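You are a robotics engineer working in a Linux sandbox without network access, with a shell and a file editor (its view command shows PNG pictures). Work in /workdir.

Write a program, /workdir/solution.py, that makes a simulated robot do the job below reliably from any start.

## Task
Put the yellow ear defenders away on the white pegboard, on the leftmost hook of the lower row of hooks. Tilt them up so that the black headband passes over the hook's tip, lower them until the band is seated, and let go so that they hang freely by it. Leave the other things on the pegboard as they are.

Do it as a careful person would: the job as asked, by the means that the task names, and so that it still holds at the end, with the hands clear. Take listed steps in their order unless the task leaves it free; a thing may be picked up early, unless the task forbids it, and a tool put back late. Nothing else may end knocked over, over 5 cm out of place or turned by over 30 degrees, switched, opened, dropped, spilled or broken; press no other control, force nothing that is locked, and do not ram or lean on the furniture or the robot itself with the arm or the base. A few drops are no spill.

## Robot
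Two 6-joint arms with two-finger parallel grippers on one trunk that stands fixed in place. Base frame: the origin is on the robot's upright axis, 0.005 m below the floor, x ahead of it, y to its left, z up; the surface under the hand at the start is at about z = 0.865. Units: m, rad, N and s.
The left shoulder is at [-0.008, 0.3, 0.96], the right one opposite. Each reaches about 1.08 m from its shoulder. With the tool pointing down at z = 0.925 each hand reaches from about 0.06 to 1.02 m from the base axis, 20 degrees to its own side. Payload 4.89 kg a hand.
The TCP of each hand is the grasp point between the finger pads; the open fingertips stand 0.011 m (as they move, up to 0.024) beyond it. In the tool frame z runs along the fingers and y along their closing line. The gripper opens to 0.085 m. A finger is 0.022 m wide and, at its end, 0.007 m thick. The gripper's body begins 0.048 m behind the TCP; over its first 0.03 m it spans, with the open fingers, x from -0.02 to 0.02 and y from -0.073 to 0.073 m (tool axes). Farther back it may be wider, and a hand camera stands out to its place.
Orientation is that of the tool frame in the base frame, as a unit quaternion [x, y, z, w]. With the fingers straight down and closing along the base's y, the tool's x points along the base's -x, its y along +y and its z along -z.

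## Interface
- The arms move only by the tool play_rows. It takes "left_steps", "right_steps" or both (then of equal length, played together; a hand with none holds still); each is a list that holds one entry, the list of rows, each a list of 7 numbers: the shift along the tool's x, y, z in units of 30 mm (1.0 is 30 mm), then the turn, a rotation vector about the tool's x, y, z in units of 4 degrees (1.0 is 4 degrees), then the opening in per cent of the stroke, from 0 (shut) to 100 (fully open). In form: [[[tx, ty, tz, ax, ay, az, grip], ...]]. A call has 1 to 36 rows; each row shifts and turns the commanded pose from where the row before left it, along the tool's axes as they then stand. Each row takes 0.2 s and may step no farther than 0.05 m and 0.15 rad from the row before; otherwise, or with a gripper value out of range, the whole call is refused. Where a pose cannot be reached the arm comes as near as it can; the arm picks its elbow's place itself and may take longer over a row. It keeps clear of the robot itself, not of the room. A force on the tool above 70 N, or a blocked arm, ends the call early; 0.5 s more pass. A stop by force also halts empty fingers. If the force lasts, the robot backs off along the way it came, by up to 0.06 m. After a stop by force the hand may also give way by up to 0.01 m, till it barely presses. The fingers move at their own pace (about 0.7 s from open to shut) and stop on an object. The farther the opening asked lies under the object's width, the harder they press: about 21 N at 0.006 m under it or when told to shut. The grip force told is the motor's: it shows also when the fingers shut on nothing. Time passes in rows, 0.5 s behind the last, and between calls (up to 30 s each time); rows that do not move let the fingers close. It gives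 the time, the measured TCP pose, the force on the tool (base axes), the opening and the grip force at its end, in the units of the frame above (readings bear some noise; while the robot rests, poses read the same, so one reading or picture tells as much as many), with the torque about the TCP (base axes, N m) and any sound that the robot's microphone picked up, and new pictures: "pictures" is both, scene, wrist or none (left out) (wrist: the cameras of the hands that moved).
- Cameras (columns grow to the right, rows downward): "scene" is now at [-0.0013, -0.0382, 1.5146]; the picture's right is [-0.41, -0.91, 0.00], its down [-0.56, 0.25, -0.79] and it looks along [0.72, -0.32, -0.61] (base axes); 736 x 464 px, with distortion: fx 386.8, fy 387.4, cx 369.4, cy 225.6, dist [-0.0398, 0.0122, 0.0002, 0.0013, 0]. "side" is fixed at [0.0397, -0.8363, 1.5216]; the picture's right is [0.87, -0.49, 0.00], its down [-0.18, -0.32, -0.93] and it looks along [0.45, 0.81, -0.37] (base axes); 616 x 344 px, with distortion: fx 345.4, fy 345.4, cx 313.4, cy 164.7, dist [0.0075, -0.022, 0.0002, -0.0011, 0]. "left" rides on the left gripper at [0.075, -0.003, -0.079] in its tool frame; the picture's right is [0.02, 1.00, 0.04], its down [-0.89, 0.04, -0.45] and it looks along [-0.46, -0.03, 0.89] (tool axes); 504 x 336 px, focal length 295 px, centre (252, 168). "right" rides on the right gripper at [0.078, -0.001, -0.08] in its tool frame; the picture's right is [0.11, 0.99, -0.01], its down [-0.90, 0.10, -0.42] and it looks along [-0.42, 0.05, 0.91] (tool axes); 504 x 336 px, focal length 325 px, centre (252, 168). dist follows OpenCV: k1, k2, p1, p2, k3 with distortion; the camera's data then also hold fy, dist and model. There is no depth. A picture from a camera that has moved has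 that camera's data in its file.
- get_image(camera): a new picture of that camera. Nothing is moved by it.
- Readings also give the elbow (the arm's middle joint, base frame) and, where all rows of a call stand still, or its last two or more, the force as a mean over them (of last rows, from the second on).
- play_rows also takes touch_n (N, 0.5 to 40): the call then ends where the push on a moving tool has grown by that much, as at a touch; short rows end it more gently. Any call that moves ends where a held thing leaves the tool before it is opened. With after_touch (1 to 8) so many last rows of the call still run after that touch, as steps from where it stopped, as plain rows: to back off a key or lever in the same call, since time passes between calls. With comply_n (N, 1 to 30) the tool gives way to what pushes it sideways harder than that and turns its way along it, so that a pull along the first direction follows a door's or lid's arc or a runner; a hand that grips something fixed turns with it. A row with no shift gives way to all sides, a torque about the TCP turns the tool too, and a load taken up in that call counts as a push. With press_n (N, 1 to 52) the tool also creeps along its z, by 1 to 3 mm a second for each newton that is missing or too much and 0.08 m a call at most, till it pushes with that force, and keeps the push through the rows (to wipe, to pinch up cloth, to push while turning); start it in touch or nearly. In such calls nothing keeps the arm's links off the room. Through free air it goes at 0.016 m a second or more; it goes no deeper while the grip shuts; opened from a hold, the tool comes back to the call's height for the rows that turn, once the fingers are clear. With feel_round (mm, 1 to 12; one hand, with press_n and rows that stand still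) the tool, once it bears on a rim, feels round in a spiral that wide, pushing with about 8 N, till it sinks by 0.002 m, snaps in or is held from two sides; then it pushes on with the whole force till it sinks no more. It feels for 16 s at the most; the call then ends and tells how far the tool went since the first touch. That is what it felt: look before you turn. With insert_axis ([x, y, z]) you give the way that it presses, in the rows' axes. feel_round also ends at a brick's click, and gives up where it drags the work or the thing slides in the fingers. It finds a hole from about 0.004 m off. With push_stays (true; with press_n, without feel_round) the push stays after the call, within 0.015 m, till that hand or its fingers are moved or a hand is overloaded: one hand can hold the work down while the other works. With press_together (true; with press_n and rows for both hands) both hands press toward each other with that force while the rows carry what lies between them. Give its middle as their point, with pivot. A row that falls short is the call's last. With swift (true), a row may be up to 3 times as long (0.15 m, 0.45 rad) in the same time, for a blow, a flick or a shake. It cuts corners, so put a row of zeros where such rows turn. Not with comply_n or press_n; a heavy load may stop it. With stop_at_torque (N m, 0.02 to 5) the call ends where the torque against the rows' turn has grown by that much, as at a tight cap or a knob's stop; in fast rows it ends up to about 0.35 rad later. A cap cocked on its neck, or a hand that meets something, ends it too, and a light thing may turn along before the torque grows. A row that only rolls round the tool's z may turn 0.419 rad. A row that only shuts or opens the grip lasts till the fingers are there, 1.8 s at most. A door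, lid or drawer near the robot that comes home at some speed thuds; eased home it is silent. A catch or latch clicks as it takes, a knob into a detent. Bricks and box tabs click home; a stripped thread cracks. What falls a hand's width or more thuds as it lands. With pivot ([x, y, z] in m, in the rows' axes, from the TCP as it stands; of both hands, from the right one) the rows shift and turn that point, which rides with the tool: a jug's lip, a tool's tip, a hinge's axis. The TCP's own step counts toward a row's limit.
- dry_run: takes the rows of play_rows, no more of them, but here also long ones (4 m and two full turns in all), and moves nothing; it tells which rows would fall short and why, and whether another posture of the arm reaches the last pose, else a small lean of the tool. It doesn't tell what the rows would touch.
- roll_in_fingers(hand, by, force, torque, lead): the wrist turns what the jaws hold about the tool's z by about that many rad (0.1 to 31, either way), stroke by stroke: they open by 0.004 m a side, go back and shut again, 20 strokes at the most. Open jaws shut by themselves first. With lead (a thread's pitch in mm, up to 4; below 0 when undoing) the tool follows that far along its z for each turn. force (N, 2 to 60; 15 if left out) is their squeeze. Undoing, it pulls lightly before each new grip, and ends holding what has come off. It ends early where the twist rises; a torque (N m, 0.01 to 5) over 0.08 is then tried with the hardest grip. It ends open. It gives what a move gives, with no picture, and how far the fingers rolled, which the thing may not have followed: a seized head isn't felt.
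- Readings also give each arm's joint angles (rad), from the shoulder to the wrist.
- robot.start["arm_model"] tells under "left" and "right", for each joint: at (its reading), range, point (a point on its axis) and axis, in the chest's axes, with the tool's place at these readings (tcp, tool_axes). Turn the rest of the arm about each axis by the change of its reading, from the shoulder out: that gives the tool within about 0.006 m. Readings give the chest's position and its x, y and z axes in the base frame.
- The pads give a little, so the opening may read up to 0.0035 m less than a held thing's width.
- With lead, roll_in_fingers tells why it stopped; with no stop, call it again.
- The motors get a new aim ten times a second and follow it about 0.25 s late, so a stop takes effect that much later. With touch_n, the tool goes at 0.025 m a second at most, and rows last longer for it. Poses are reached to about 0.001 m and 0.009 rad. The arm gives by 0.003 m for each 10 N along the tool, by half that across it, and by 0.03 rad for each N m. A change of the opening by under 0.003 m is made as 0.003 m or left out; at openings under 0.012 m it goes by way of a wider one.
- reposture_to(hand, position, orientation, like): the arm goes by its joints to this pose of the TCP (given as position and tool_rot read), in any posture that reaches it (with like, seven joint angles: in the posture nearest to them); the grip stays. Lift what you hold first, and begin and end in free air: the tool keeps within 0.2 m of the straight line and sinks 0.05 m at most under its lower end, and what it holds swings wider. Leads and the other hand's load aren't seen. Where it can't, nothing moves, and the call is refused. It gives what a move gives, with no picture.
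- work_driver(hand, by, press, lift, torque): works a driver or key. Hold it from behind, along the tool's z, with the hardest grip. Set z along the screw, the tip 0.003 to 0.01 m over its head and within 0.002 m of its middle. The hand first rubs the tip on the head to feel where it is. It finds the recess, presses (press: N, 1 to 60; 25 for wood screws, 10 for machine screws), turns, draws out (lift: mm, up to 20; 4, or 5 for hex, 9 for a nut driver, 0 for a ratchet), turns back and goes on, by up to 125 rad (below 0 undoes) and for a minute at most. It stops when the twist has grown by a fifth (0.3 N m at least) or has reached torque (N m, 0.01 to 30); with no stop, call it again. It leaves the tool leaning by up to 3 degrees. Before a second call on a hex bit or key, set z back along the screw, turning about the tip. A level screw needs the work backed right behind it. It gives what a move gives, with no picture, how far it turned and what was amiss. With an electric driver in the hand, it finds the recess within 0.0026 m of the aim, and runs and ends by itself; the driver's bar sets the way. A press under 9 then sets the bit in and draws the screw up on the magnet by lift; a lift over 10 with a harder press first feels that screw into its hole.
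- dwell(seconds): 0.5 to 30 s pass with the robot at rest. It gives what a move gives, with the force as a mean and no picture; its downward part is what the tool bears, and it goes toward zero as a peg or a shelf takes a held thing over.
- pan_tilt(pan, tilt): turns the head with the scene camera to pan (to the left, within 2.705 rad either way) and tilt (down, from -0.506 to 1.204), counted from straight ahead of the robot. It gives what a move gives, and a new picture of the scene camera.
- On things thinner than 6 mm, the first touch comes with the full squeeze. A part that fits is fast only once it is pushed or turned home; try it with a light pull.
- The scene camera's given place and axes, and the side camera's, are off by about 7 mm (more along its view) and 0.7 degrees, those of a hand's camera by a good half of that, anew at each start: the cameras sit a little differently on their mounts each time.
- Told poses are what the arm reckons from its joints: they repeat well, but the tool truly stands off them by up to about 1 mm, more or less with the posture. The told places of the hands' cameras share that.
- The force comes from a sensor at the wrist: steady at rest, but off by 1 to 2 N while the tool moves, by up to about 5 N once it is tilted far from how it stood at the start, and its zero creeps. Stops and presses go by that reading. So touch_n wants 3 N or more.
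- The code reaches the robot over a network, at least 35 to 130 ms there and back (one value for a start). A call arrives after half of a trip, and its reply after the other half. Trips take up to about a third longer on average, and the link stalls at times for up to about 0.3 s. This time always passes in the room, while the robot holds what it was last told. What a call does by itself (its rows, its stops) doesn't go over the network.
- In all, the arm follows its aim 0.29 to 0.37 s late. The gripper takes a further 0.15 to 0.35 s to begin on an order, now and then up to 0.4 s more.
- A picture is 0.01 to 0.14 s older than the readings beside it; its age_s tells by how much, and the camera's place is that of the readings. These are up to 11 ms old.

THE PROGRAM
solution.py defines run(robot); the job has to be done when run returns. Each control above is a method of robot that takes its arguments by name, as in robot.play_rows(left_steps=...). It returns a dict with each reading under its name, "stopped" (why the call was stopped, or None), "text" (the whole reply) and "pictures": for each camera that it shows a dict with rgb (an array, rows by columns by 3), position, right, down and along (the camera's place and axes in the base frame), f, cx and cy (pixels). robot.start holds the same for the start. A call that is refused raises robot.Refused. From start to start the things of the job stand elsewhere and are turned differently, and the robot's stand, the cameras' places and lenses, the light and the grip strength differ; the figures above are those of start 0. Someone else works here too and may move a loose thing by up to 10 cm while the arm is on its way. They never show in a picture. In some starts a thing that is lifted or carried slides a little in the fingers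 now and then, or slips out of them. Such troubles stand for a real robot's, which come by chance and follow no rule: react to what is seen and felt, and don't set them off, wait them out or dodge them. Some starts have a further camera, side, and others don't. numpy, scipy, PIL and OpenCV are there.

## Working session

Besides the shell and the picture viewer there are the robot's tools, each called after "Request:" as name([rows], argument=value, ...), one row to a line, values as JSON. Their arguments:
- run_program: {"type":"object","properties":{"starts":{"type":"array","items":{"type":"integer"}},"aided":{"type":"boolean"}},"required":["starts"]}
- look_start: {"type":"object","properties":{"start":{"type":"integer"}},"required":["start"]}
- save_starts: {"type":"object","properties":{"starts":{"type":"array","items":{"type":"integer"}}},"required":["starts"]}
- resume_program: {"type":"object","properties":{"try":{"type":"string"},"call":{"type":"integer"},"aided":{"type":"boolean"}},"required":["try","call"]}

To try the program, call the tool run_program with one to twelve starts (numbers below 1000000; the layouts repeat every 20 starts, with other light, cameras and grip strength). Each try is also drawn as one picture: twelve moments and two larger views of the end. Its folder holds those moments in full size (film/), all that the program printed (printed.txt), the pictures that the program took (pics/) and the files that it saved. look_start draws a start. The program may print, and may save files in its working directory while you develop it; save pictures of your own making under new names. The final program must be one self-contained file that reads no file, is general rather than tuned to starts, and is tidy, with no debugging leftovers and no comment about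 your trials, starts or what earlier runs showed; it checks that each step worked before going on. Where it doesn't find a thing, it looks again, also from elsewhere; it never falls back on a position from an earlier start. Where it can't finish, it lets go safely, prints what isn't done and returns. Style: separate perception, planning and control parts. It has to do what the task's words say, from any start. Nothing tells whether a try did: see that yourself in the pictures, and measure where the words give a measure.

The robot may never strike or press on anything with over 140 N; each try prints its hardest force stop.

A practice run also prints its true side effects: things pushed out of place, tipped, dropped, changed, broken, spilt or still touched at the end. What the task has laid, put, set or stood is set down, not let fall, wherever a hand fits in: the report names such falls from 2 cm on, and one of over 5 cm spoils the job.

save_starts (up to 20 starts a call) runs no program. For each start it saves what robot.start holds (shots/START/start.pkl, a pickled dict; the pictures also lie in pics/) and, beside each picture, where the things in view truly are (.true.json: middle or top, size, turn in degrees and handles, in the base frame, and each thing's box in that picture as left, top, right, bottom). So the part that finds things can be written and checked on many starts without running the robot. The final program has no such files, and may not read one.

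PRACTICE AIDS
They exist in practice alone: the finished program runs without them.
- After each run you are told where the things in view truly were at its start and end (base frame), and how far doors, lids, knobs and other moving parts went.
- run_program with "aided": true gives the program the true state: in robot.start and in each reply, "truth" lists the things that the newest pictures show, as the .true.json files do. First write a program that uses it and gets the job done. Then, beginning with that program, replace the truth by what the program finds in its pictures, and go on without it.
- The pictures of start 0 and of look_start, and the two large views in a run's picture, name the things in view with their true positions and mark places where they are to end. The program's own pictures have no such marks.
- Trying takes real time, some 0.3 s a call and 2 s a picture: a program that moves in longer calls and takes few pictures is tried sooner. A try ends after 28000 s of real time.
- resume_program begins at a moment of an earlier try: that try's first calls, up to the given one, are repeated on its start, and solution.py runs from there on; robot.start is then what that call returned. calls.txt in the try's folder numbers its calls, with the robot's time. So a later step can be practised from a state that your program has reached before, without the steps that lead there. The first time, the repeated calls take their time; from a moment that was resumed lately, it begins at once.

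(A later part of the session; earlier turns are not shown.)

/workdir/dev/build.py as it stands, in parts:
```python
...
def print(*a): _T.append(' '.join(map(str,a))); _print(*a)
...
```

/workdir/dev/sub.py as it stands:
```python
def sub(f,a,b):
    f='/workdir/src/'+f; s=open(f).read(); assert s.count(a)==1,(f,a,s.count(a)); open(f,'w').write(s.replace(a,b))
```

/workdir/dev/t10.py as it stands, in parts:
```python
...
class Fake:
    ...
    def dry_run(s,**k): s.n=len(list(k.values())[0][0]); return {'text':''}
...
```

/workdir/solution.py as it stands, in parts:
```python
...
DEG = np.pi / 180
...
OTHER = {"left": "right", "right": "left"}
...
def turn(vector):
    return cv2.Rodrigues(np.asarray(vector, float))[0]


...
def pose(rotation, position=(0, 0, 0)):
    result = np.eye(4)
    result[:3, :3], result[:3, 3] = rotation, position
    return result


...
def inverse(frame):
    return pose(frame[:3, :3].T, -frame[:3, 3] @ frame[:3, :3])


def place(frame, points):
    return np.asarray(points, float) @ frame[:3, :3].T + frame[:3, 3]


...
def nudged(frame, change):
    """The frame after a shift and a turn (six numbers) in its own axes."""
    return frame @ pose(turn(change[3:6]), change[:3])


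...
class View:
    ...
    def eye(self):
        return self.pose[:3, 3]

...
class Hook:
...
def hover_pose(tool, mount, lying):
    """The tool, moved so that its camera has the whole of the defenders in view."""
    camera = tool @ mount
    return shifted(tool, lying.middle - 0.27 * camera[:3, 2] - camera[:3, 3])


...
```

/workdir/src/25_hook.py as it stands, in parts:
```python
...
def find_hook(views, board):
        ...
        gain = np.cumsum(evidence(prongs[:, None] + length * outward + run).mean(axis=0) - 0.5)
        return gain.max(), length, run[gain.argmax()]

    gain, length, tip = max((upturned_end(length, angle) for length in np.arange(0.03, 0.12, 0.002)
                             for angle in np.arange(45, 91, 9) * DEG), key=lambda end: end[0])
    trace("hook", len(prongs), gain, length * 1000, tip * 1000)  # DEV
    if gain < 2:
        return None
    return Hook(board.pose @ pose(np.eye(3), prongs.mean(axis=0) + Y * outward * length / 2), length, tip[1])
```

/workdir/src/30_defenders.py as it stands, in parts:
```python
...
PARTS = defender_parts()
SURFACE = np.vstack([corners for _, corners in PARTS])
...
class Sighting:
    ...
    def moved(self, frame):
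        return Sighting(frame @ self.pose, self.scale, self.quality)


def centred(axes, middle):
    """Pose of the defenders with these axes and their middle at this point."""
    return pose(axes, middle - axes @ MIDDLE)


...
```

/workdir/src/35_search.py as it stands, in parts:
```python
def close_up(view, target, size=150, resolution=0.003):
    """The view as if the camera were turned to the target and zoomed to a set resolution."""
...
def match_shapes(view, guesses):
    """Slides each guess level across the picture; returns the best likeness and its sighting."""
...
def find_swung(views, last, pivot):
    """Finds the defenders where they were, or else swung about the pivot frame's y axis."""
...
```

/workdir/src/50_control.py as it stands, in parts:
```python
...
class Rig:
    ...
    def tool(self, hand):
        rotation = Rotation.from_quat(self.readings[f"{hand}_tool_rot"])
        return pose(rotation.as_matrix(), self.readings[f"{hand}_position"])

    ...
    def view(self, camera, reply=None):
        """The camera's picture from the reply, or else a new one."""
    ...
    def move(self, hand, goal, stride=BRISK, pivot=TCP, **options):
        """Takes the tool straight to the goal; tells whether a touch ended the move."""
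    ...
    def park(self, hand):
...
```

```bash
cd /workdir && sed -n 420,790p solution.py
```

```text
    for corners in gripper_parts(opening):
        points = place(tool, corners)
        if ((points - view.eye) @ view.pose[:3, 2]).min() > 0.02:
            fill_hull(view.hidden, view.project(points), 255)


def render(view, sighting):
    """The picture of colour labels, and each part's colour and rim in 3D and in pixels."""
    eye = place(inverse(sighting.pose), view.eye) / sighting.scale
    cups = sorted(PARTS[:4], key=lambda part: -abs(part[1][:, 0] - eye[0]).min())
    labels, rims = np.zeros_like(view.hidden), []
    for colour, corners in cups + PARTS[4:] if eye[1] > -0.03 else PARTS[4:] + cups:
        pixels = view.project(place(sighting.pose, corners * sighting.scale))
        hull = fill_hull(labels, pixels, colour)
        rims.append((colour, corners[hull], pixels[hull]))
    return labels, rims


def outline(view, sighting):
    """Model points on the visible outline, their pixels, normals and colours on both sides."""
    labels, rims = render(view, sighting)
    ends = [np.column_stack([corners, pixels]) for _, corners, pixels in rims]
    starts = np.vstack(ends)
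    edges = np.vstack([np.roll(rim, -1, axis=0) for rim in ends]) - starts
    colours = np.concatenate([np.full(len(corners), colour) for colour, corners, _ in rims])
    lengths = np.linalg.norm(edges[:, 3:], axis=1)
    counts = np.where(lengths > 1.5, np.minimum(lengths // 10 + 1, 8), 0).astype(int)
    which = np.repeat(np.arange(len(edges)), counts)
    along = (np.arange(len(which)) - (np.cumsum(counts) - counts)[which] + 0.5) / counts[which]
    points, pixels = np.split(starts[which] + along[:, None] * edges[which], [3], axis=1)
    normals = edges[which, :2:-1] * [1, -1] / lengths[which, None]

    def beside(image, distance):
        column, row = np.clip(np.round(pixels + distance * normals), 0, view.size - 1).astype(int).T
        return image[row, column]

    inside, outside = beside(labels, -1.5), beside(labels, 2)
    visible = ((inside == colours[which]) & (outside != inside) & view.shows(pixels, 4)
               & (beside(view.hidden, -3) == 0) & (beside(view.hidden, 3) == 0))
    return [values[visible] for values in (points, pixels, normals, inside, outside)]


def match_outline(view, sighting, reach):
    """Searches across the outline, up to reach (m), for edges of the right colours."""
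    points, pixels, normals, inside, outside = outline(view, sighting)
    if not len(points):
        return None
    zoom = view.f / np.linalg.norm(place(sighting.pose, points) - view.eye, axis=1)
    span = np.maximum(reach * zoom, 2.5)[:, None]
    offsets = np.arange(-np.ceil(span.max()) - 1, np.ceil(span.max()) + 1.1, 0.5)
    across = pixels[:, None] + offsets[:, None] * normals[:, None]
    darkness, yellowness = sample(view.darkness, across), sample(view.yellowness, across)
    profile = np.where((inside == BLACK)[:, None], darkness,
                       np.where((outside == BLACK)[:, None], -darkness, yellowness))
    offsets = offsets[2:-2]
    fall = (profile[:, :-4] - profile[:, 4:]) * (abs(offsets) <= span)
    best = (fall * np.exp(-0.5 * (offsets / span) ** 2)).argmax(axis=1)
    strength = np.clip((fall[np.arange(len(best)), best] - 0.1) / 0.3, 0, 1)
    noise = np.maximum(1.0, 0.0007 * zoom)
    return points, pixels + offsets[best, None] * normals, normals / noise[:, None], strength


def refine(views, guess, reaches=WIDE_REACHES[2:], free_scale=False):
    """Pulls the model's outline onto the pictures' edges; reaches are in mm."""
    def changed(x):
        return Sighting(nudged(guess.pose, x), guess.scale + x[6])

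    def misses(sighting):
        return np.concatenate([
            ((view.project(place(sighting.pose, points * sighting.scale)) - edge) * normals).sum(axis=1)
            for view, (points, edge, normals, _) in matches])

    def residuals(x):
        miss = misses(changed(x)) / softness
        robust = np.sign(miss) * np.sqrt(np.log1p(miss ** 2)) * strength
        return np.concatenate([robust, x / spread])

    spread = np.array([0.01] * 3 + [0.15] * 3 + [0.02 if free_scale else 1e-6])
    for reach in reaches:
        matches = [(view, match_outline(view, guess, reach / 1000)) for view in views]
        matches = [(view, match) for view, match in matches if match]
        if sum(len(match[0]) for _, match in matches) < 30:
            return Sighting(guess.pose, guess.scale)
        strength, softness = np.concatenate([match[3] for _, match in matches]), reach / 2
        guess = changed(least_squares(residuals, np.zeros(7), x_scale=spread, max_nfev=8).x)
    guess.quality = float(np.mean((abs(misses(guess)) < 1.5) * strength))
    return guess


def close_up(view, target, size=150, resolution=0.003):
    """The view as if the camera were turned to the target and zoomed to a set resolution."""
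    along = unit(target - view.eye)
    right = unit(np.cross(view.pose[:3, 1], along))
    down = np.cross(along, right)
    rows, columns = (np.indices((size, size))[..., None] - size / 2) * resolution
    return View(view.camera, dict(
        rgb=sample(view.rgb, view.project(target + columns * right + rows * down)),
        position=view.eye, right=right, down=down, along=along,
        f=np.linalg.norm(target - view.eye) / resolution, cx=size / 2, cy=size / 2))


def edge_field(darkness, yellowness, faint):
    """Both images' gradients, evened out to unit length unless they are faint."""
    gradients = (np.dstack(np.gradient(blur(np.float32(image), 1))) for image in (darkness, yellowness))
    return np.dstack([g / np.sqrt((g ** 2).sum(axis=2, keepdims=True) + faint ** 2) for g in gradients])


def match_shapes(view, guesses):
    """Slides each guess level across the picture; returns the best likeness and its sighting."""
    edges = edge_field(view.darkness, view.yellowness, 0.25)

    def match(guess):
        labels = render(view, guess)[0]
        x, y, width, height = cv2.boundingRect(cv2.dilate(labels, np.ones((5, 5))))
        patch = labels[y:y + height, x:x + width]
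        pattern = edge_field(patch == BLACK, patch == YELLOW, 0.25)
        _, best, _, corner = cv2.minMaxLoc(cv2.matchTemplate(edges, pattern, cv2.TM_CCORR))
        offset = view.onto(pose(np.eye(3), guess.middle), view.project(guess.middle) + corner - [x, y])
        return best / (pattern ** 2).sum(), Sighting(shifted(guess.pose, [*offset[0], 0]))

    return max(map(match, guesses), key=lambda found: found[0])


def best_of(sightings, floor=0.6):
    """The best of the sightings that the pictures bear out, or None."""
    return max((s for s in sightings if s.quality > floor), key=lambda s: s.quality, default=None)


def find_resting(view, level):
    """Searches the whole picture for the defenders at rest on a top of about this height."""
    plane = pose(np.eye(3), Z * (level + 0.033))
    step = view.f / 4
    spots = np.mgrid[step / 2:view.size[0]:step, step / 2:view.size[1]:step].reshape(2, -1).T
    points = view.onto(plane, spots[view.rays(spots)[:, 2] < -0.5])
    middles = [place(plane, [*point, 0]) for point in points if np.linalg.norm(point) < 1.1]
    attitudes = [turn(Z * yaw * DEG) @ RESTING for yaw in range(0, 360, 12)]
    matches = [match_shapes(close_up(view, middle), [Sighting(centred(axes, middle)) for axes in attitudes])
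               for middle in middles]
    matches.sort(key=lambda found: -found[0])
    return best_of(refine([view], guess) for _, guess in matches[:4])


def find_swung(views, last, pivot):
    """Finds the defenders where they were, or else swung about the pivot frame's y axis."""
    again = refine(views, last)
    if again.quality > 0.8:
        return again
    swings = (nudged(pivot, [0, 0, 0, 0, angle * DEG, 0]) @ inverse(pivot) for angle in range(-99, 100, 9))
    return best_of([again, *(refine(views, last.moved(swing)) for swing in swings)])


# --------------------------------------------------------------------------
# Planning
# --------------------------------------------------------------------------

FACING = np.diag([-1.0, 1, -1])
PARKED = {hand: pose(FACING, [0.33, 0.6 * side, 1.38]) for hand, side in OUTWARD.items()}
SURVEY_VIEWS = (0.38, 5, 30, 25), (0.33, 42, 25, 0), (0.33, 28, 0, -30)
WATCH_VIEWS = (0.36, 56, 12, 0), (0.36, 42, 28, 0), (0.36, 62, -5, 0)
ROOM_TO_TURN = (0.35, -0.2), (0.6, 0.2)  # clear of the bench's edge, the shoulders and the wall
APPROACH, LIFT = 0.09, 0.12
HEIGHT_DOUBT, OFF_BENCH = 0.012, 0.0015
FAR_FROM_HOOK, NEAR_HOOK = 0.2, 0.075
OVER_TIP, OFF_BOARD = 0.014, 0.008
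SEAT_HEIGHT = 0.012  # of the band's crown over the middle of the prongs
LEAN = 12 * DEG  # of the hand, away from the crown
LIKELY_SWING, MOST_SWING = 8 * DEG, 40 * DEG  # of the defenders between the fingers


class Arm:
    """Kinematics of one arm, from the model that the robot tells."""

    def __init__(self, start, hand):
        model = {key: np.array(value) for key, value in start["arm_model"][hand].items()}
        chest = pose_from_axes(start["chest axes"], start["chest position"])
        self.used = np.ptp(model["range"], axis=1) > 0
        self.zero = model["at"][self.used]
        self.low, self.high = (model["range"][self.used] + [0.05, -0.05]).T
        self.points = place(chest, model["point"][self.used])
        self.axes = [unit(chest[:3, :3] @ axis) for axis in model["axis"][self.used]]
        self.tool = chest @ pose_from_axes(model["tool_axes"], model["tcp"])

    def forward(self, joints):
        """The tool's pose and the Jacobian."""
        frame, points, axes = np.eye(4), [], []
        for point, axis, angle in zip(self.points, self.axes, joints - self.zero):
            points.append(place(frame, point))
            axes.append(frame[:3, :3] @ axis)
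            rotation = turn(axis * angle)
            frame = frame @ pose(rotation, point - rotation @ point)
        tool = frame @ self.tool
        return tool, np.hstack([np.cross(axes, tool[:3, 3] - points), axes]).T

    def solve(self, goal, joints):
        """Joint angles near the given ones that put the tool at the goal, or None."""
        weights = np.repeat([1, 0.3], 3)
        for _ in range(30):
            tool, jacobian = self.forward(joints)
            miss = weights * np.r_[goal[:3, 3] - tool[:3, 3], turn_of(goal[:3, :3] @ tool[:3, :3].T)]
            if np.linalg.norm(miss) < 2e-4:
                return joints if ((self.low < joints) & (joints < self.high)).all() else None
            jacobian *= weights[:, None]
            step = jacobian.T @ np.linalg.solve(jacobian @ jacobian.T + 1e-5 * np.eye(6), miss)
            joints = joints + step * min(1, 0.4 / abs(step).max())
        return None

    def follow(self, poses, joints):
        for waypoint in poses:
            if joints is not None:
                joints = self.solve(waypoint, joints)
        return joints

    def steps(self, joints, start, goals, stride, pivot):
        """Shifts and turns of the tool, in its own axes, that lead through the goals, or None."""
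        poses = [start]
        for goal in goals:
            for way in straight_ways(poses[-1], goal, stride, pivot):
                reached = self.follow(way, joints)
                if reached is not None:
                    poses, joints = poses + way, reached
                    break
            else:
                return None
        changes = (inverse(a) @ b for a, b in zip(poses, poses[1:]))
        return [np.r_[change[:3, 3], turn_of(change[:3, :3])] for change in changes]


def straight_ways(start, goal, stride, pivot):
    """Tool poses that take its point pivot along a line: rolling the short way, then the long way."""
    origin = place(start, pivot)
    travel, across = place(goal, pivot) - origin, np.cross(start[:3, 2], goal[:3, 2])
    swing = unit(across) * np.arctan2(np.linalg.norm(across), start[:3, 2] @ goal[:3, 2])
    short_roll = turn_of((turn(swing) @ start[:3, :3]).T @ goal[:3, :3])[2]
    for roll in short_roll, short_roll - np.copysign(2 * np.pi, short_roll):
        length = max(np.linalg.norm(travel), np.hypot(roll, np.linalg.norm(swing)) / 3)
        shares = np.linspace(0, 1, int(length / stride) + 2)[1:]
        turns = [turn(swing * t) @ start[:3, :3] @ turn(Z * roll * t) for t in shares]
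        yield [pose(axes, origin + travel * t - axes @ pivot) for axes, t in zip(turns, shares)]


def viewpoint(hand, target, distance, yaw, pitch, roll):
    """Pose of a camera that looks at a frame on the board from the hand's own side."""
    side = OUTWARD[hand] * DEG
    axes = turn(-Y * yaw * side) @ turn(X * pitch * DEG) @ FACING @ turn(Z * roll * side)
    return target @ pose(axes, -distance * axes[:, 2])


@dataclass
class Grasp:
    """A pinch of the band that leaves its crown free, with the camera toward the cups.

    The nearer the crown, the less the cups' weight twists the band between the pads.
    """
    hand: str
    side: int
    angle: float  # round the band from its crown

    def tool_pose(self, sighting):
        on_band = (sighting.pose @ pose(turn(-Z * self.side * self.angle))
                   @ pose(np.diag([self.side, -self.side, -1]), Y * BAND_RADIUS * sighting.scale))
        return backed_off(on_band @ pose(turn(-Y * LEAN)), 0.008)


GRASPS = [Grasp(hand, side, angle * DEG) for angle in (44, 62, 80)
          for hand, side in (("left", -1), ("right", 1), ("left", 1), ("right", -1))]


def hover_pose(tool, mount, lying):
    """The tool, moved so that its camera has the whole of the defenders in view."""
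    camera = tool @ mount
    return shifted(tool, lying.middle - 0.27 * camera[:3, 2] - camera[:3, 3])


def backed_off(tool, distance):
    return shifted(tool, -distance * tool[:3, 2])


def hanging_pose(hook, scale, height=0.0, standoff=0.0, side=0):
    """The defenders this far over their seat on the hook and out from it.

    They lean as much as the cups need to stay off the board. They come down at a slant,
    from the front and from the side they are held by, to keep the fingers off the hook.
    """
    seat = max(hook.length + 0.002 - BAND_HALF_WIDTH * scale, BAND_HALF_WIDTH * scale + OFF_BOARD)
    bulge = max(CUP_HALF_WIDTH * scale + OFF_BOARD - seat, 0)
    axes = turn(-X * np.arcsin(bulge / (BAND_RADIUS + CUP_DROP) / scale))
    crown = [0, SEAT_HEIGHT, seat + standoff] + height * np.array([0.5 * side, 1, 0.35])
    return hook.pose @ pose(axes, crown - axes[:, 1] * BAND_RADIUS * scale)


def threading_pose(hook, scale, standoff, side=0):
    return hanging_pose(hook, scale, hook.rise + OVER_TIP, standoff, side)


def carry_poses(lying, hook):
    """The defenders lifted, turned with the crown to the board, and tilted up before the hook."""
    above = np.r_[np.clip(lying.middle[:2], *ROOM_TO_TURN), lying.middle[2] + LIFT]
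    lifted = shifted(lying.pose, [max(above[0] - lying.middle[0], 0), 0, LIFT])
    turned = centred(hook.pose[:3, :3] @ turn(-X * 90 * DEG), above)
    return [lifted, turned, threading_pose(hook, lying.scale, FAR_FROM_HOOK)]


def is_seated(sighting, hook):
    """Whether the defenders are upright with their crown on the prongs, behind the tips."""
    local = inverse(hook.pose) @ sighting.pose
    x, y, z = place(local, Y * BAND_RADIUS * sighting.scale)
    return (abs(x) < 0.015 and abs(y - SEAT_HEIGHT) < 0.008 and 0 < z < hook.length
            and local[1, 1] > np.cos(20 * DEG))


# --------------------------------------------------------------------------
# Control
# --------------------------------------------------------------------------

BRISK, LOADED, GENTLE, SLOW, CREEP = 0.04, 0.03, 0.01, 0.003, 0.00125  # m per row
SHUT, LOOSE, AJAR, WIDE = 0, 28, 40, 100  # per cent of the jaws' stroke
ROW_UNITS = np.repeat([0.03, 4 * DEG], 3)
MAX_ROWS = 36
TCP = np.zeros(3)


class Rig:
    """The robot's moves and cameras, with its latest readings."""

    def __init__(self, robot):
        self.robot = robot
        self.readings = robot.start
        self.arms = {hand: Arm(robot.start, hand) for hand in OUTWARD}
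        self.openings = dict.fromkeys(OUTWARD, WIDE)
        self.mount_errors = {}
        self.mounts = {hand: inverse(self.tool(hand)) @ self.view(hand, robot.start).pose
                       for hand in OUTWARD}

    def tool(self, hand):
        rotation = Rotation.from_quat(self.readings[f"{hand}_tool_rot"])
        return pose(rotation.as_matrix(), self.readings[f"{hand}_position"])

    def width(self, hand):
        return self.readings[f"{hand}_width"]

    def holds(self, hand):
        return self.openings[hand] == SHUT and self.width(hand) > 0.002

    def view(self, camera, reply=None):
        """The camera's picture from the reply, or else a new one."""
        if not reply or camera not in reply["pictures"]:
            reply = self.robot.get_image(camera=camera)
        view = View(camera, reply["pictures"][camera], self.mount_errors.get(camera, np.zeros(6)))
        for hand in OUTWARD:
            hide_gripper(view, self.tool(hand), self.width(hand))
        return view

    def look(self, pan, tilt):
        self.readings = self.robot.pan_tilt(pan=pan, tilt=tilt)
        return self.view("scene", self.readings)

    def wait(self, seconds):
        self.readings = self.robot.dwell(seconds=seconds)

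    def rows(self, hand, goals, stride=BRISK, pivot=TCP):
        """Rows that lead through the goals; none if the joints do not allow it."""
        arm = self.arms[hand]
        joints = np.array(self.readings[f"{hand}_joint angles"])[arm.used]
        steps = arm.steps(joints, self.tool(hand), goals, stride, pivot) or []
        return [[*(step / ROW_UNITS).tolist(), self.openings[hand]] for step in steps]

    def can_follow(self, hand, goals, pivot=TCP):
        """Whether the way through the goals is in reach and clear of the robot itself."""
        rows = self.rows(hand, goals, 0.11, pivot)[:MAX_ROWS]
        try:
            return bool(rows) and "would fall short" not in self.robot.dry_run(**{f"{hand}_steps": [rows]})["text"]
```

```bash
cd /workdir && sed -n 790,1110p solution.py
```

```text
            return bool(rows) and "would fall short" not in self.robot.dry_run(**{f"{hand}_steps": [rows]})["text"]
        except self.robot.Refused:  # too long a way for a dry run; the moves check themselves
            return True

    def play(self, hand, rows, **options):
        """Plays the rows; tells whether a touch ended them."""
        was_holding = self.holds(hand)
        for first in range(0, len(rows), MAX_ROWS):
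            try:
                self.readings = self.robot.play_rows(
                    **{f"{hand}_steps": [rows[first:first + MAX_ROWS]]}, **options)
            except self.robot.Refused as refusal:
                raise Setback(f"a move was refused: {refusal}") from refusal
            stop = self.readings["stopped"] or ""
            if "left the tool" in stop or was_holding and not self.holds(hand):
                raise Mishap("the ear defenders slipped out of the fingers")
            if "as much as was asked" in stop:
                return True
            if stop:
                raise Setback(stop)
        return False

    def set_jaws(self, hand, opening):
        self.openings[hand] = opening
        self.readings = self.robot.play_rows(**{f"{hand}_steps": [[[0, 0, 0, 0, 0, 0, opening]] * 3]})

    def is_at(self, hand, goal):
        distance, angle = separation(self.tool(hand), goal)
        return distance < 0.006 and angle < 3 * DEG

    def move(self, hand, goal, stride=BRISK, pivot=TCP, **options):
        """Takes the tool straight to the goal; tells whether a touch ended the move."""
        for _ in range(2):
            if self.play(hand, self.rows(hand, [goal], stride, pivot), **options):
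                return True
            if self.is_at(hand, goal):
                return False
        raise Setback(f"the {hand} hand cannot reach {np.round(goal[:3, 3], 2).tolist()}")

    def visit(self, hand, goal):
        """Takes an empty hand to the goal if the arm can; tells whether it is there."""
        if not self.is_at(hand, goal) and self.can_follow(hand, [goal]):
            self.move(hand, goal)
        return self.is_at(hand, goal)

    def aim(self, hand, camera):
        return self.visit(hand, camera @ inverse(self.mounts[hand]))

    def park(self, hand):
        goal, self.openings[hand] = PARKED[hand], WIDE
        if self.visit(hand, goal):
            return
        try:
            self.readings = self.robot.reposture_to(
                hand=hand, position=goal[:3, 3].tolist(), like=self.robot.start[f"{hand}_joint angles"],
                orientation=Rotation.from_matrix(goal[:3, :3]).as_quat().tolist())
        except self.robot.Refused as refusal:
            print(f"The {hand} hand stays where it is: {refusal}")


# --------------------------------------------------------------------------
# The job
# --------------------------------------------------------------------------

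BENCH_LEVEL = 0.865  # only seeds the search; heights come from the pictures
ATTEMPTS = 10


def survey(rig, target):
    """Pictures of a place on the board from all round, by both hands."""
    views = []
    for hand in OUTWARD:
        views += [rig.view(hand) for where in SURVEY_VIEWS
                  if rig.aim(hand, viewpoint(hand, target, *where))]
        rig.park(hand)
    return views


def locate_hook(rig):
    """Finds the hook, and calibrates the hand cameras on the pegboard on the way."""
    for pan, tilt, height in ((0, 0.2, 0.5), (0.15, 0.1, 0.42), (-0.15, 0.1, 0.55),
                              (0.5, 0.2, 0.35), (-0.5, 0.2, 0.5)):
        board = find_board(rig.look(pan, tilt))
        if board is None:
            continue
        rig.mount_errors = {}
        views = survey(rig, board.pose @ pose(np.eye(3), [0.095, height * board.size[1], 0]))
        try:
            board, rig.mount_errors = calibrate(views, board)
        except Setback as setback:
            print(f"Looking again: {setback}.")
            continue
        hook = find_hook(views, board)
        if hook:
            return hook
    raise Setback("the hook was not found")


def bench_views(rig):
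    """Pictures of the bench: by the head in several directions, then by the hands."""
    for pan, tilt in (0, 0.85), (0.5, 0.9), (-0.5, 0.9), (0, 1.15):
        yield rig.look(pan, tilt)
    for x in 0.35, 0.65:
        for hand, side in OUTWARD.items():
            if rig.visit(hand, pose(FACING, [x, 0.15 * side, BENCH_LEVEL + 0.4])):
                view = rig.view(hand)
                rig.park(hand)
                yield view


def locate_defenders(rig):
    for view in bench_views(rig):
        lying = find_resting(view, BENCH_LEVEL)
        if lying:
            return lying
    raise Setback("the ear defenders were not found")


class Attempt:
    """One go, with one grasp, at taking the defenders from where they lie to the hook."""

    def __init__(self, rig, hook, lying, grasp):
        self.rig, self.hook, self.lying, self.grasp = rig, hook, lying, grasp
        self.hand = grasp.hand
        self.held = lying.moved(inverse(self.grasp_pose))  # in the tool's frame
        self.setback = None

    @property
    def grasp_pose(self):
        return self.grasp.tool_pose(self.lying)

    def over_hook(self, standoff=0.0):
        return threading_pose(self.hook, self.held.scale, standoff, self.grasp.side)

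    def is_in_reach(self):
        """Whether the arm can do the whole job with this grasp, also after a small slide."""
        tool = self.grasp_pose
        carried = [*carry_poses(self.lying, self.hook), self.over_hook()]
        goals = [hover_pose(tool, self.rig.mounts[self.hand], self.lying), backed_off(tool, APPROACH),
                 tool, *map(self.tool_for, carried)]
        goals.append(goals[-1] @ pose(turn(Y * LIKELY_SWING)))
        return self.rig.can_follow(self.hand, goals, self.held.middle)

    def is_at_hook(self):
        return separation(self.rig.tool(self.hand), self.hook.pose)[0] < 0.16

    def tool_for(self, goal):
        """The tool's pose that has the defenders at the goal."""
        return goal @ inverse(self.held.pose)

    def bring(self, goal, stride, **options):
        return self.rig.move(self.hand, self.tool_for(goal), stride, self.held.middle, **options)

    def confirm_lying(self, leeway=0.01, floor=0.5):
        """A new picture by the hand, which has to show the defenders about where they were."""
        view = self.rig.view(self.hand)
        fits = refine([view], self.lying), refine([view], self.lying, WIDE_REACHES)
        near = [fit for fit in fits if np.linalg.norm(fit.middle - self.lying.middle) < leeway]
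        seen = best_of(near, floor)
        if not seen:
            raise Mishap("the ear defenders are not where they were seen")
        return view, seen

    def watch(self, expected):
        """The defenders near the hook as both hands' cameras see them, or None."""
        rig, watcher = self.rig, OTHER[self.hand]
        target = self.hook.pose @ pose(np.eye(3), [0, -0.03, 0.09])
        for where in WATCH_VIEWS:
            if rig.aim(watcher, viewpoint(watcher, target, *where)):
                seen = find_swung([rig.view(self.hand), rig.view(watcher)], expected, rig.tool(self.hand))
                if seen:
                    return seen
        return None

    def measure_hold(self):
        """Sees how the defenders sit in the fingers now."""
        seen = self.watch(self.held.moved(self.rig.tool(self.hand)))
        if not seen:
            raise Mishap("the ear defenders are not seen in the hand")
        self.held = seen.moved(inverse(self.rig.tool(self.hand)))
        at_hook = self.tool_for(self.over_hook())
        if -self.held.pose[2, 2] < np.cos(MOST_SWING) or not self.rig.rows(self.hand, [at_hook]):
            raise Mishap("the ear defenders have swung too far in the fingers")
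        return seen

    def approach(self):
        """Brings the fingers over the band, measuring the defenders on the way."""
        rig, hand = self.rig, self.hand
        rig.move(hand, hover_pose(self.grasp_pose, rig.mounts[hand], self.lying), pivot=self.held.middle)
        far_view, self.lying = self.confirm_lying(leeway=0.05, floor=0.6)
        rig.openings[hand] = AJAR
        rig.move(hand, backed_off(self.grasp_pose, APPROACH), LOADED)
        near_view, _ = self.confirm_lying()
        self.lying = refine([far_view, near_view], self.lying, free_scale=True)

    def pick_up(self):
        """Feels for the bench beside the band, and shuts the fingers just over it."""
        rig, hand, goal = self.rig, self.hand, self.grasp_pose
        if rig.move(hand, shifted(goal, HEIGHT_DOUBT * Z), touch_n=6):
            raise Setback("the fingers met something on their way to the band")
        if rig.move(hand, shifted(goal, -HEIGHT_DOUBT * Z), SLOW, touch_n=4):
            goal = shifted(goal, (rig.tool(hand)[2, 3] - goal[2, 3] + OFF_BENCH) * Z)
        rig.move(hand, goal)
        self.confirm_lying()
        rig.set_jaws(hand, SHUT)
        if not 0.007 < rig.width(hand) < 0.015:
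            rig.set_jaws(hand, AJAR)
            raise Setback("the fingers did not shut on the band")
        self.held = self.lying.moved(inverse(rig.tool(hand)))

    def tilt_up(self):
        for goal in carry_poses(self.lying, self.hook):
            self.bring(goal, LOADED)
        self.measure_hold()

    def thread(self):
        """Lines the band up before the hook, then passes it over the tip."""
        for standoff, guard in (NEAR_HOOK, {}), (0.0, {"touch_n": 5}):
            goal = self.over_hook(standoff)
            for _ in range(4):
                self.bring(goal, LOADED, **guard)
                distance, angle = separation(self.measure_hold().pose, goal)
                if distance < 0.004 and angle < 3 * DEG:
                    break
            else:
                raise Setback("the band does not pass over the hook")

    def seat(self):
        """Lowers the band until the hook is felt and seen to bear it."""
        goal = hanging_pose(self.hook, self.held.scale, -HEIGHT_DOUBT, side=self.grasp.side)
        for _ in range(3):
            touched = self.bring(goal, CREEP, touch_n=3)
            if is_seated(self.measure_hold(), self.hook) and touched:
                return
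        raise Setback("the band does not seat on the hook")

    def let_go(self):
        """Opens the fingers a little and draws them back off the band."""
        rig, hand = self.rig, self.hand
        rig.set_jaws(hand, max(LOOSE, rig.openings[hand]))
        rig.move(hand, backed_off(rig.tool(hand), 0.06), GENTLE)
        rig.visit(hand, backed_off(rig.tool(hand), 0.07))

    def lay_back(self):
        """Takes the defenders back, by the way they came, over the place where they lay."""
        rig, hand = self.rig, self.hand
        lifted, turned, tilted = carry_poses(self.lying, self.hook)
        now = self.held.moved(rig.tool(hand))
        if self.is_at_hook():
            raised = shifted(now.pose, Z * (tilted[2, 3] - now.pose[2, 3]))
            for goal in raised, pose(raised[:3, :3], tilted[:3, 3]):
                if self.bring(goal, GENTLE, touch_n=10):
                    raise Setback("the ear defenders are caught on the hook")
        # The hand makes up for only so much of a swing, or it would meet the bench itself.
        swing = turn_of((inverse(self.grasp_pose) @ self.tool_for(self.lying.pose))[:3, :3])
        excess = unit(swing) * max(np.linalg.norm(swing) - MOST_SWING, 0)
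        self.held = self.held.moved(pose(turn(excess)))
        if now.pose[2, 3] > turned[2, 3] + 0.03:
            self.bring(turned, LOADED)
        self.bring(lifted, LOADED)

    def set_down(self):
        """Lowers the defenders until something bears them."""
        tool = self.rig.tool(self.hand)
        depth = tool[2, 3] - self.grasp_pose[2, 3] + HEIGHT_DOUBT
        self.rig.move(self.hand, shifted(tool, -depth * Z), SLOW, touch_n=4)

    def carry_out(self, *steps):
        try:
            for step in steps:
                step()
        except Setback as setback:
            print(f"Setback: {setback}.")
            self.setback = setback
            self.rig.wait(1.5)

    def run(self):
        """Tells whether the defenders hang on the hook; either way the hand ends empty."""
        self.carry_out(self.approach, self.pick_up, self.tilt_up, self.thread, self.seat)
        for step in self.lay_back, self.set_down:
            if self.setback and self.rig.holds(self.hand):
                self.carry_out(step)
        at_hook = self.is_at_hook()
        self.carry_out(self.let_go)
        if not at_hook:
            return False
        self.rig.wait(1.5)
        seen = self.watch(Sighting(hanging_pose(self.hook, self.held.scale), self.held.scale))
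        return bool(seen) and is_seated(seen, self.hook)


def put_away(rig):
    for hand in OUTWARD:
        rig.park(hand)
    hook = locate_hook(rig)
    grasps = list(GRASPS)
    for _ in range(ATTEMPTS):
        lying = locate_defenders(rig)
        attempts = (Attempt(rig, hook, lying, grasp) for grasp in grasps)
        attempt = next(filter(Attempt.is_in_reach, attempts), None)
        if attempt is None:
            raise Setback("no arm can take them from where they lie to the hook")
        hangs = attempt.run()
        for hand in attempt.hand, OTHER[attempt.hand]:
            rig.park(hand)
        if hangs:
            return
        if not isinstance(attempt.setback, Mishap):
            grasps.sort(key=lambda grasp: grasp == attempt.grasp)
    raise Setback("every attempt failed")


def run(robot):
    try:
        put_away(Rig(robot))
        print("Done: the ear defenders hang by their band on the hook.")
    except (Setback, robot.Refused) as reason:
        print(f"Not done: the ear defenders are not put away, because {reason}.")
```

```bash
cd /workdir && awk 'length>104 {print FILENAME": "FNR": "length}' src/*.py; python -m pyflakes solution.py 2>&1 | head; grep -n -i "trace\|DEV\|pickle\|open(\|truth" solution.py; python - <<'E'
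import ast,re,collections
s=open('/workdir/solution.py').read()
t=ast.parse(s)
names=set()
for n in ast.walk(t):
    if isinstance(n,(ast.FunctionDef,ast.ClassDef)): names.add(n.name)
    if isinstance(n,ast.Name) and isinstance(n.ctx,ast.Store): names.add(n.id)
    if isinstance(n,ast.arg): names.add(n.arg)
    if isinstance(n,ast.alias): names.add(n.asname or n.name)
c=collections.Counter(re.findall(r'\w+',s))
print([n for n in names if c[n]<2])
E
python -c "import solution"; ls runs 2>/dev/null | tail -3; ls; cat dev/sub.py
```

```text
src/20_board.py: 136: 112
src/25_hook.py: 35: 142
src/25_hook.py: 52: 109
src/35_search.py: 48: 108
src/35_search.py: 59: 107
src/50_control.py: 61: 115
src/60_job.py: 101: 108
src/60_job.py: 112: 106
src/60_job.py: 124: 151
src/60_job.py: 133: 105
python3.13: No module named pyflakes
['surface']
022_start43
022_start44
022_start45
dev
pics
runs
shots
solution.py
src
start0
def sub(f,a,b):
    f='/workdir/src/'+f; s=open(f).read(); assert s.count(a)==1,(f,a,s.count(a)); open(f,'w').write(s.replace(a,b))
```

```bash
cd /workdir && grep -n -i "surface" src/*.py dev/*.py | head -20; grep -n "# DEV" src/*.py | cut -c1-160; cat runs/022_start41/trace.txt | cut -c1-200
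```

```text
src/30_defenders.py:35:SURFACE = np.vstack([corners for _, corners in PARTS])
src/30_defenders.py:49:    def surface(self):
src/30_defenders.py:50:        return place(self.pose, SURFACE * self.scale)
src/20_board.py:136:        worst = max(locals().get("worst", 0), abs((corners[a] - corners[b]) / pitch - ties[-1][2]).max())  # DEV
src/20_board.py:139:    trace("calibrate", worst, np.median(abs(fit.fun)), pitch * 1000, fit.x[:15] / spread)  # DEV
src/25_hook.py:35:    trace("prongs", [(*(roots[r, c, :2] * 1000).round().tolist(), round(float(score[r, c]), 2)) for c, r in peaks(score, 9, 0.05)[:7]])  # DEV
src/25_hook.py:49:    trace("hook", len(prongs), gain, length * 1000, tip * 1000)  # DEV
src/40_plan.py:156:    trace("crown", np.array([x, y, z]) * 1000, turn_of(local[:3, :3]) / DEG, sighting.quality)  # DEV
src/50_control.py:63:            trace("dry run refused")  # DEV
src/50_control.py:99:            trace("short", hand, *separation(self.tool(hand), goal))  # DEV
src/50_control.py:106:        if not self.is_at(hand, goal): trace("no visit", hand, goal[:3, 3] * 1000)  # DEV
src/60_job.py:55:            trace("found", lying.middle * 1000, lying.quality)  # DEV
src/60_job.py:101:        trace("confirm", seen and (round(seen.quality, 2), (seen.middle - self.lying.middle) * 1000))  # DEV
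src/60_job.py:122:        before = self.held.pose  # DEV
src/60_job.py:124:        trace("hold", seen.quality, (inverse(before) @ self.held.pose)[:3, 3] * 1000, turn_of((inverse(before) @ self.held.pose)[:3, :3]) / DE
src/60_job.py:139:        trace("lying", self.lying.middle * 1000, self.lying.scale, self.lying.quality)  # DEV
src/60_job.py:147:            trace("touch", (rig.tool(hand)[2, 3] - goal[2, 3]) * 1000)  # DEV
src/60_job.py:225:        trace("plan", self.grasp)  # DEV
src/60_job.py:243:    trace("hook top", place(hook.pose, [0, 0.0042, 0.0338]) * 1000)  # DEV
  [1] dry 5 every row is in reach
  [2] play_rows 3.2 left 12 [0.3292, 0.5999, 1.3803] F[0.1, -0.2, 0.4] w0.0852 
  [3] dry 5 every row is in reach
  [4] play_rows 6.3 right 12 [0.33, -0.5995, 1.38] F[-0.6, 0.7, 0.5] w0.0852 
  [5] pan_tilt 7.7 {'pan': 0, 'tilt': 0.2}
  [6] dry 8 every row is in reach
  [7] play_rows 12.7 left 20 [0.7679, -0.0209, 1.2249] F[4.7, -0.7, 0.6] w0.0852 
  [8] get_image 12.7 {'camera': 'left'}
  [9] dry 3 every row is in reach
  [10] play_rows 15.2 left 8 [0.8774, 0.1021, 1.2725] F[2.2, 1.0, 2.4] w0.0852 
  [11] get_image 15.2 {'camera': 'left'}
  [12] dry 3 every row is in reach
  [13] play_rows 17.2 left 6 [0.8425, 0.0799, 1.362] F[1.9, 1.6, 2.6] w0.0852 
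  [14] get_image 17.2 {'camera': 'left'}
  [15] dry 7 every row is in reach
  [16] play_rows 22.0 left 19 [0.3299, 0.6, 1.3802] F[0.3, -0.1, 0.0] w0.0852 
  [17] dry 7 every row is in reach
  [18] play_rows 26.3 right 18 [0.7571, -0.0469, 1.2306] F[-6.5, -1.3, 3.2] w0.0852 
  [19] get_image 26.3 {'camera': 'right'}
  [20] dry 3 every row is in reach
  [21] play_rows 28.7 right 8 [0.846, -0.1943, 1.2753] F[-5.1, 0.0, 3.3] w0.0852 
  [22] get_image 28.7 {'camera': 'right'}
  [23] dry 3 every row is in reach
  [24] play_rows 30.7 right 6 [0.819, -0.1684, 1.362] F[-2.9, 0.1, 2.9] w0.0852 
  [25] get_image 30.7 {'camera': 'right'}
  [26] dry 6 every row is in reach
  [27] play_rows 35.1 right 17 [0.3304, -0.6001, 1.3812] F[-0.2, 0.7, -0.1] w0.0852 
calibrate 0.119 0.145 25.277 [-0.2 -0.  -0.1 -1.2  0.1 -1.1  0.8 -0.3 -0.1 -0.5 -0.1 -0.1 -0.1 -0.3  0.1]
prongs [(76.0, 486.0, 0.57), (87.0, 283.0, 0.46), (67.0, 282.0, 0.36), (330.0, 285.0, 0.28), (253.0, 486.0, 0.26), (85.0, 301.0, 0.17), (315.0, 274.0, 0.12)]
hook 2 8.889 46.0 [ 0.  18.6 13.5]
hook top [ 997.5  -35.3 1320.6]
  [28] pan_tilt 37.5 {'pan': 0, 'tilt': 0.85}
found [342.5 -93.5 899.9] 0.994
  [29] dry 28 every row is in reach
plan Grasp(hand='left', side=-1, angle=0.767944870877505)
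  [30] play_rows 48.1 left 24 [0.4134, -0.0943, 1.0474] F[0.1, -0.3, -0.5] w0.0852 
  [31] get_image 48.1 {'camera': 'left'}
confirm (0.93, array([ 7.7,  1.4, -7.7]))
  [32] play_rows 49.9 left 5 [0.3596, -0.1878, 0.9753] F[0.5, -0.2, 0.1] w0.0339 
  [33] get_image 49.9 {'camera': 'left'}
confirm (0.88, array([-1. , -0.8, -1. ]))
lying [348.5 -92.3 889.9] 1.01 0.9
  [34] play_rows 54.0 left 3 [0.3476, -0.1784, 0.8947] F[0.1, -1.0, -0.2] w0.0339 
  [35] play_rows 55.7 left 8 [0.3479, -0.1798, 0.885] F[-0.2, -0.8, 0.6] w0.0339 stopped in row 5 (left hand): the force on the tool changed by as much
touch 2.19
  [36] play_rows 56.6 left 1 [0.3467, -0.1783, 0.8862] F[0.4, -0.7, -0.2] w0.0339 
  [37] get_image 56.6 {'camera': 'left'}
confirm (0.9, array([-0.2,  0. ,  0.1]))
  [38] play_rows 58.4 left 3 [0.3468, -0.1783, 0.8863] F[0.6, -0.6, 0.1] w0.0111 
  [39] play_rows 60.0 left 5 [0.3486, -0.1784, 1.0068] F[0.2, -0.1, -2.4] w0.0111 
  [40] play_rows 65.1 left 22 [0.4307, -0.0639, 1.0221] F[0.1, 0.1, -1.9] w0.0111 
  [41] play_rows 69.2 left 17 [0.7797, 0.0295, 1.3454] F[3.7, 0.6, -0.7] w0.0111 
  [42] dry 6 every row is in reach
  [43] play_rows 73.8 right 15 [0.784, -0.2299, 1.2676] F[-4.1, 0.4, 2.6] w0.0852 
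  [44] get_image 73.8 {'camera': 'left'}
  [45] get_image 73.8 {'camera': 'right'}
hold 0.888 [-3.8 -0.9  0.1] [ 15.4 -16.8   2.3]
Setback: the ear defenders have swung too far in the fingers.
  [46] dwell 76.0 {'seconds': 1.5}
  [47] play_rows 80.7 left 20 [0.4348, -0.0732, 1.02] F[0.7, -0.6, -2.4] w0.0111 
  [48] play_rows 85.4 left 22 [0.3568, -0.1792, 1.0093] F[1.7, -0.3, -2.7] w0.0111 
short left 0.019 0.218
  [49] play_rows 86.2 left 3 [0.3573, -0.1792, 1.0091] F[1.6, -0.6, -2.6] w0.0111 
short left 0.019 0.22
Setback: the left hand cannot reach [0.34, -0.18, 1.0].
  [50] dwell 88.3 {'seconds': 1.5}
  [51] play_rows 96.2 left 36 [0.359, -0.1796, 0.9038] F[1.2, -0.6, -2.7] w0.0111 
  [52] play_rows 98.0 left 11 [0.3587, -0.1801, 0.893] F[1.4, -0.5, -2.9] w0.0111 stopped in row 6 (left hand): the force on the tool changed by as much
  [53] play_rows 99.6 left 3 [0.3588, -0.18, 0.8933] F[0.9, -0.7, -0.3] w0.0243 
  [54] play_rows 101.7 left 7 [0.3454, -0.1928, 0.9507] F[1.4, -0.3, -0.8] w0.0243 
  [55] dry 1 left hand would fall short: row 1 (row 1: the arm would meet the other arm; short by 0.032 m and 0.0 rad; no clear posture reaches the last 
no visit left [ 330.8 -207.1 1017.6]
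  [56] dry 9 every row is in reach
  [57] play_rows 107.2 left 23 [0.3261, 0.6009, 1.3787] F[0.4, -0.1, -0.3] w0.0852 
  [58] dry 6 every row is in reach
  [59] play_rows 111.8 right 15 [0.3302, -0.5998, 1.3793] F[-0.4, 0.2, -0.6] w0.0852 
  [60] pan_tilt 112.9 {'pan': 0, 'tilt': 0.85}
found [341.5 -95.9 902.2] 0.991
  [61] dry 25 every row is in reach
plan Grasp(hand='right', side=1, angle=0.767944870877505)
  [62] play_rows 121.8 right 16 [0.2749, -0.0667, 1.0518] F[-0.5, -0.8, 0.6] w0.0852 
  [63] get_image 121.8 {'camera': 'right'}
confirm (0.97, array([  7.7,   2.1, -10.1]))
  [64] play_rows 123.4 right 4 [0.2818, -0.1592, 0.976] F[-0.7, 0.1, 0.3] w0.0339 
  [65] get_image 123.4 {'camera': 'right'}
confirm (0.93, array([ 0.3, -0.8, -0.4]))
lying [350.1 -94.6 890.8] 1.006 0.942
  [66] play_rows 127.5 right 2 [0.2942, -0.1605, 0.8972] F[-0.7, 0.4, 0.7] w0.0339 
  [67] play_rows 129.4 right 9 [0.2949, -0.1601, 0.8849] F[-0.2, 0.7, 0.7] w0.0339 stopped in row 7 (right hand): the force on the tool changed by as muc
touch -0.222
  [68] play_rows 130.2 right 1 [0.2936, -0.1614, 0.8859] F[-0.2, 0.8, 0.3] w0.0339 
  [69] get_image 130.2 {'camera': 'right'}
confirm (0.88, array([ 1.2, -0.3, -0.9]))
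  [70] play_rows 132.2 right 3 [0.2935, -0.1613, 0.8863] F[-0.4, 1.4, 1.0] w0.0105 
  [71] play_rows 133.7 right 4 [0.2946, -0.1614, 1.0068] F[-0.4, 0.1, -2.2] w0.0105 
  [72] play_rows 138.2 right 19 [0.4228, -0.1422, 1.0206] F[-0.5, 0.5, -1.4] w0.0105 
  [73] play_rows 142.2 right 17 [0.7754, -0.0482, 1.3451] F[-6.0, -1.3, 1.2] w0.0105 
  [74] dry 6 every row is in reach
  [75] play_rows 146.5 left 17 [0.8274, 0.1971, 1.2637] F[0.9, 1.4, 3.0] w0.0852 
  [76] get_image 146.5 {'camera': 'right'}
  [77] get_image 146.5 {'camera': 'left'}
hold 0.907 [ 1.2  2.4 -0.6] [ 1.  -0.1 -0.9]
  [78] play_rows 148.4 right 5 [0.8962, -0.0774, 1.3453] F[-5.7, -1.0, 1.1] w0.0105 
  [79] get_image 148.4 {'camera': 'right'}
  [80] get_image 148.4 {'camera': 'left'}
hold 0.918 [ 0.3 -0.5  2. ] [1.8 3.1 0.6]
  [81] play_rows 149.4 right 1 [0.8992, -0.0776, 1.3444] F[-5.4, -1.0, 1.2] w0.0105 
  [82] get_image 149.4 {'camera': 'right'}
  [83] get_image 149.4 {'camera': 'left'}
hold 0.932 [ 0.1 -0.  -0. ] [0.1 0.1 0. ]
  [84] play_rows 153.2 right 3 [0.9713, -0.0857, 1.3463] F[-5.5, -0.7, 1.3] w0.0105 
  [85] get_image 153.2 {'camera': 'right'}
  [86] get_image 153.2 {'camera': 'left'}
hold 0.944 [ 0.4 -0.2 -0.1] [-0.  -0.2  0.2]
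  [87] play_rows 157.6 right 36 [0.9795, -0.0789, 1.3281] F[-2.9, -0.1, 2.4] w0.0105 stopped in row 18 (right hand): the force on the tool changed by as mu
  [88] get_image 157.6 {'camera': 'right'}
  [89] get_image 157.6 {'camera': 'left'}
hold 0.92 [-0.4  0.2 -0.1] [ 0.3 -0.2 -0. ]
crown [ 8.3 27.5 36.6] [-7.4 -0.4  0.1] 0.92
  [90] play_rows 161.7 right 26 [0.986, -0.0713, 1.3133] F[-4.3, 0.0, 4.7] w0.0105 stopped in row 17 (right hand): the force on the tool changed by as mu
  [91] get_image 161.7 {'camera': 'right'}
  [92] get_image 161.7 {'camera': 'left'}
hold 0.896 [0.3 0.5 0.2] [-0.  -0.1 -0.1]
crown [ 0.5 13.4 31.3] [-7.2 -0.4 -0.2] 0.896
  [93] play_rows 163.6 right 3 [0.9854, -0.0717, 1.3132] F[-5.4, -1.0, 3.9] w0.0237 
  [94] play_rows 165.6 right 7 [0.9253, -0.0715, 1.3158] F[-5.3, -0.8, 3.0] w0.0237 
  [95] dry 1 every row is in reach
  [96] play_rows 166.9 right 2 [0.8558, -0.0707, 1.3193] F[-5.3, -0.8, 3.2] w0.0237 
  [97] dwell 169.0 {'seconds': 1.5}
  [98] get_image 169.0 {'camera': 'right'}
  [99] get_image 169.0 {'camera': 'left'}
crown [ 1.1 12.1 32. ] [-3.3 -0.1 -2.8] 0.917
  [100] dry 7 every row is in reach
  [101] play_rows 173.8 right 19 [0.3304, -0.6, 1.3798] F[0.5, 0.4, 0.1] w0.0852 
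  [102] dry 6 every row is in reach
  [103] play_rows 178.1 left 17 [0.33, 0.6003, 1.3796] F[0.4, -0.3, -0.1] w0.0852 
Done: the ear defenders hang by their band on the hook.
```

```bash
cd /workdir && for d in runs/021_* runs/022_*; do echo -n "$(basename $d) "; grep -c "^crown" $d/trace.txt; done | awk '{printf "%s:%s ", $1,$2}'; echo; cd dev && python - <<'E'
from sub import sub
sub('30_defenders.py','''SURFACE = np.vstack([corners for _, corners in PARTS])
''','')
sub('30_defenders.py','''    @property
    def surface(self):
        return place(self.pose, SURFACE * self.scale)

''','')
sub('60_job.py','''        now = self.held.moved(rig.tool(hand))
''','''        now = self.held.moved(rig.tool(hand))
        rig.park(OTHER[hand])
''')
sub('25_hook.py','''    return Hook(board.pose @ pose(np.eye(3), prongs.mean(axis=0) + Y * outward * length / 2), length, tip[1])
''','''    middle = prongs.mean(axis=0) + Y * outward * length / 2
    return Hook(board.pose @ pose(np.eye(3), middle), length, tip[1])
''')
sub('35_search.py','''    matches = [match_shapes(close_up(view, middle), [Sighting(centred(axes, middle)) for axes in attitudes])
               for middle in middles]
''','''    matches = [match_shapes(close_up(view, middle),
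                            [Sighting(centred(axes, middle)) for axes in attitudes])
               for middle in middles]
''')
sub('35_search.py','''    swings = (nudged(pivot, [0, 0, 0, 0, angle * DEG, 0]) @ inverse(pivot) for angle in range(-99, 100, 9))
''','''    swings = (pivot @ pose(turn(Y * angle * DEG)) @ inverse(pivot) for angle in range(-99, 100, 9))
''')
sub('50_control.py','''        try:
            return bool(rows) and "would fall short" not in self.robot.dry_run(**{f"{hand}_steps": [rows]})["text"]
''','''        if not rows:
            return False
        try:
            return "would fall short" not in self.robot.dry_run(**{f"{hand}_steps": [rows]})["text"]
''')
sub('60_job.py','''                seen = find_swung([rig.view(self.hand), rig.view(watcher)], expected, rig.tool(self.hand))
''','''                views = [rig.view(self.hand), rig.view(watcher)]
                seen = find_swung(views, expected, rig.tool(self.hand))
''')
sub('60_job.py','''        rig.move(hand, hover_pose(self.grasp_pose, rig.mounts[hand], self.lying), pivot=self.held.middle)
''','''        hover = hover_pose(self.grasp_pose, rig.mounts[hand], self.lying)
        rig.move(hand, hover, pivot=self.held.middle)
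''')
E
cd .. && python dev/build.py final && python -c "import solution" && awk 'length>104 {print FNR": "length}' solution.py; grep -c "trace\|DEV" solution.py; cp solution.py dev/final_v1.py
```

```text
021_start0:0 021_start14:0 021_start2:0 021_start20:0 021_start23:0 021_start24:0 021_start31:0 021_start32:0 022_start34:3 022_start35:2 022_start36:2 022_start37:2 022_start38:2 022_start39:2 022_start40:2 022_start41:3 022_start42:2 022_start43:2 022_start44:2 022_start45:2 
0
```

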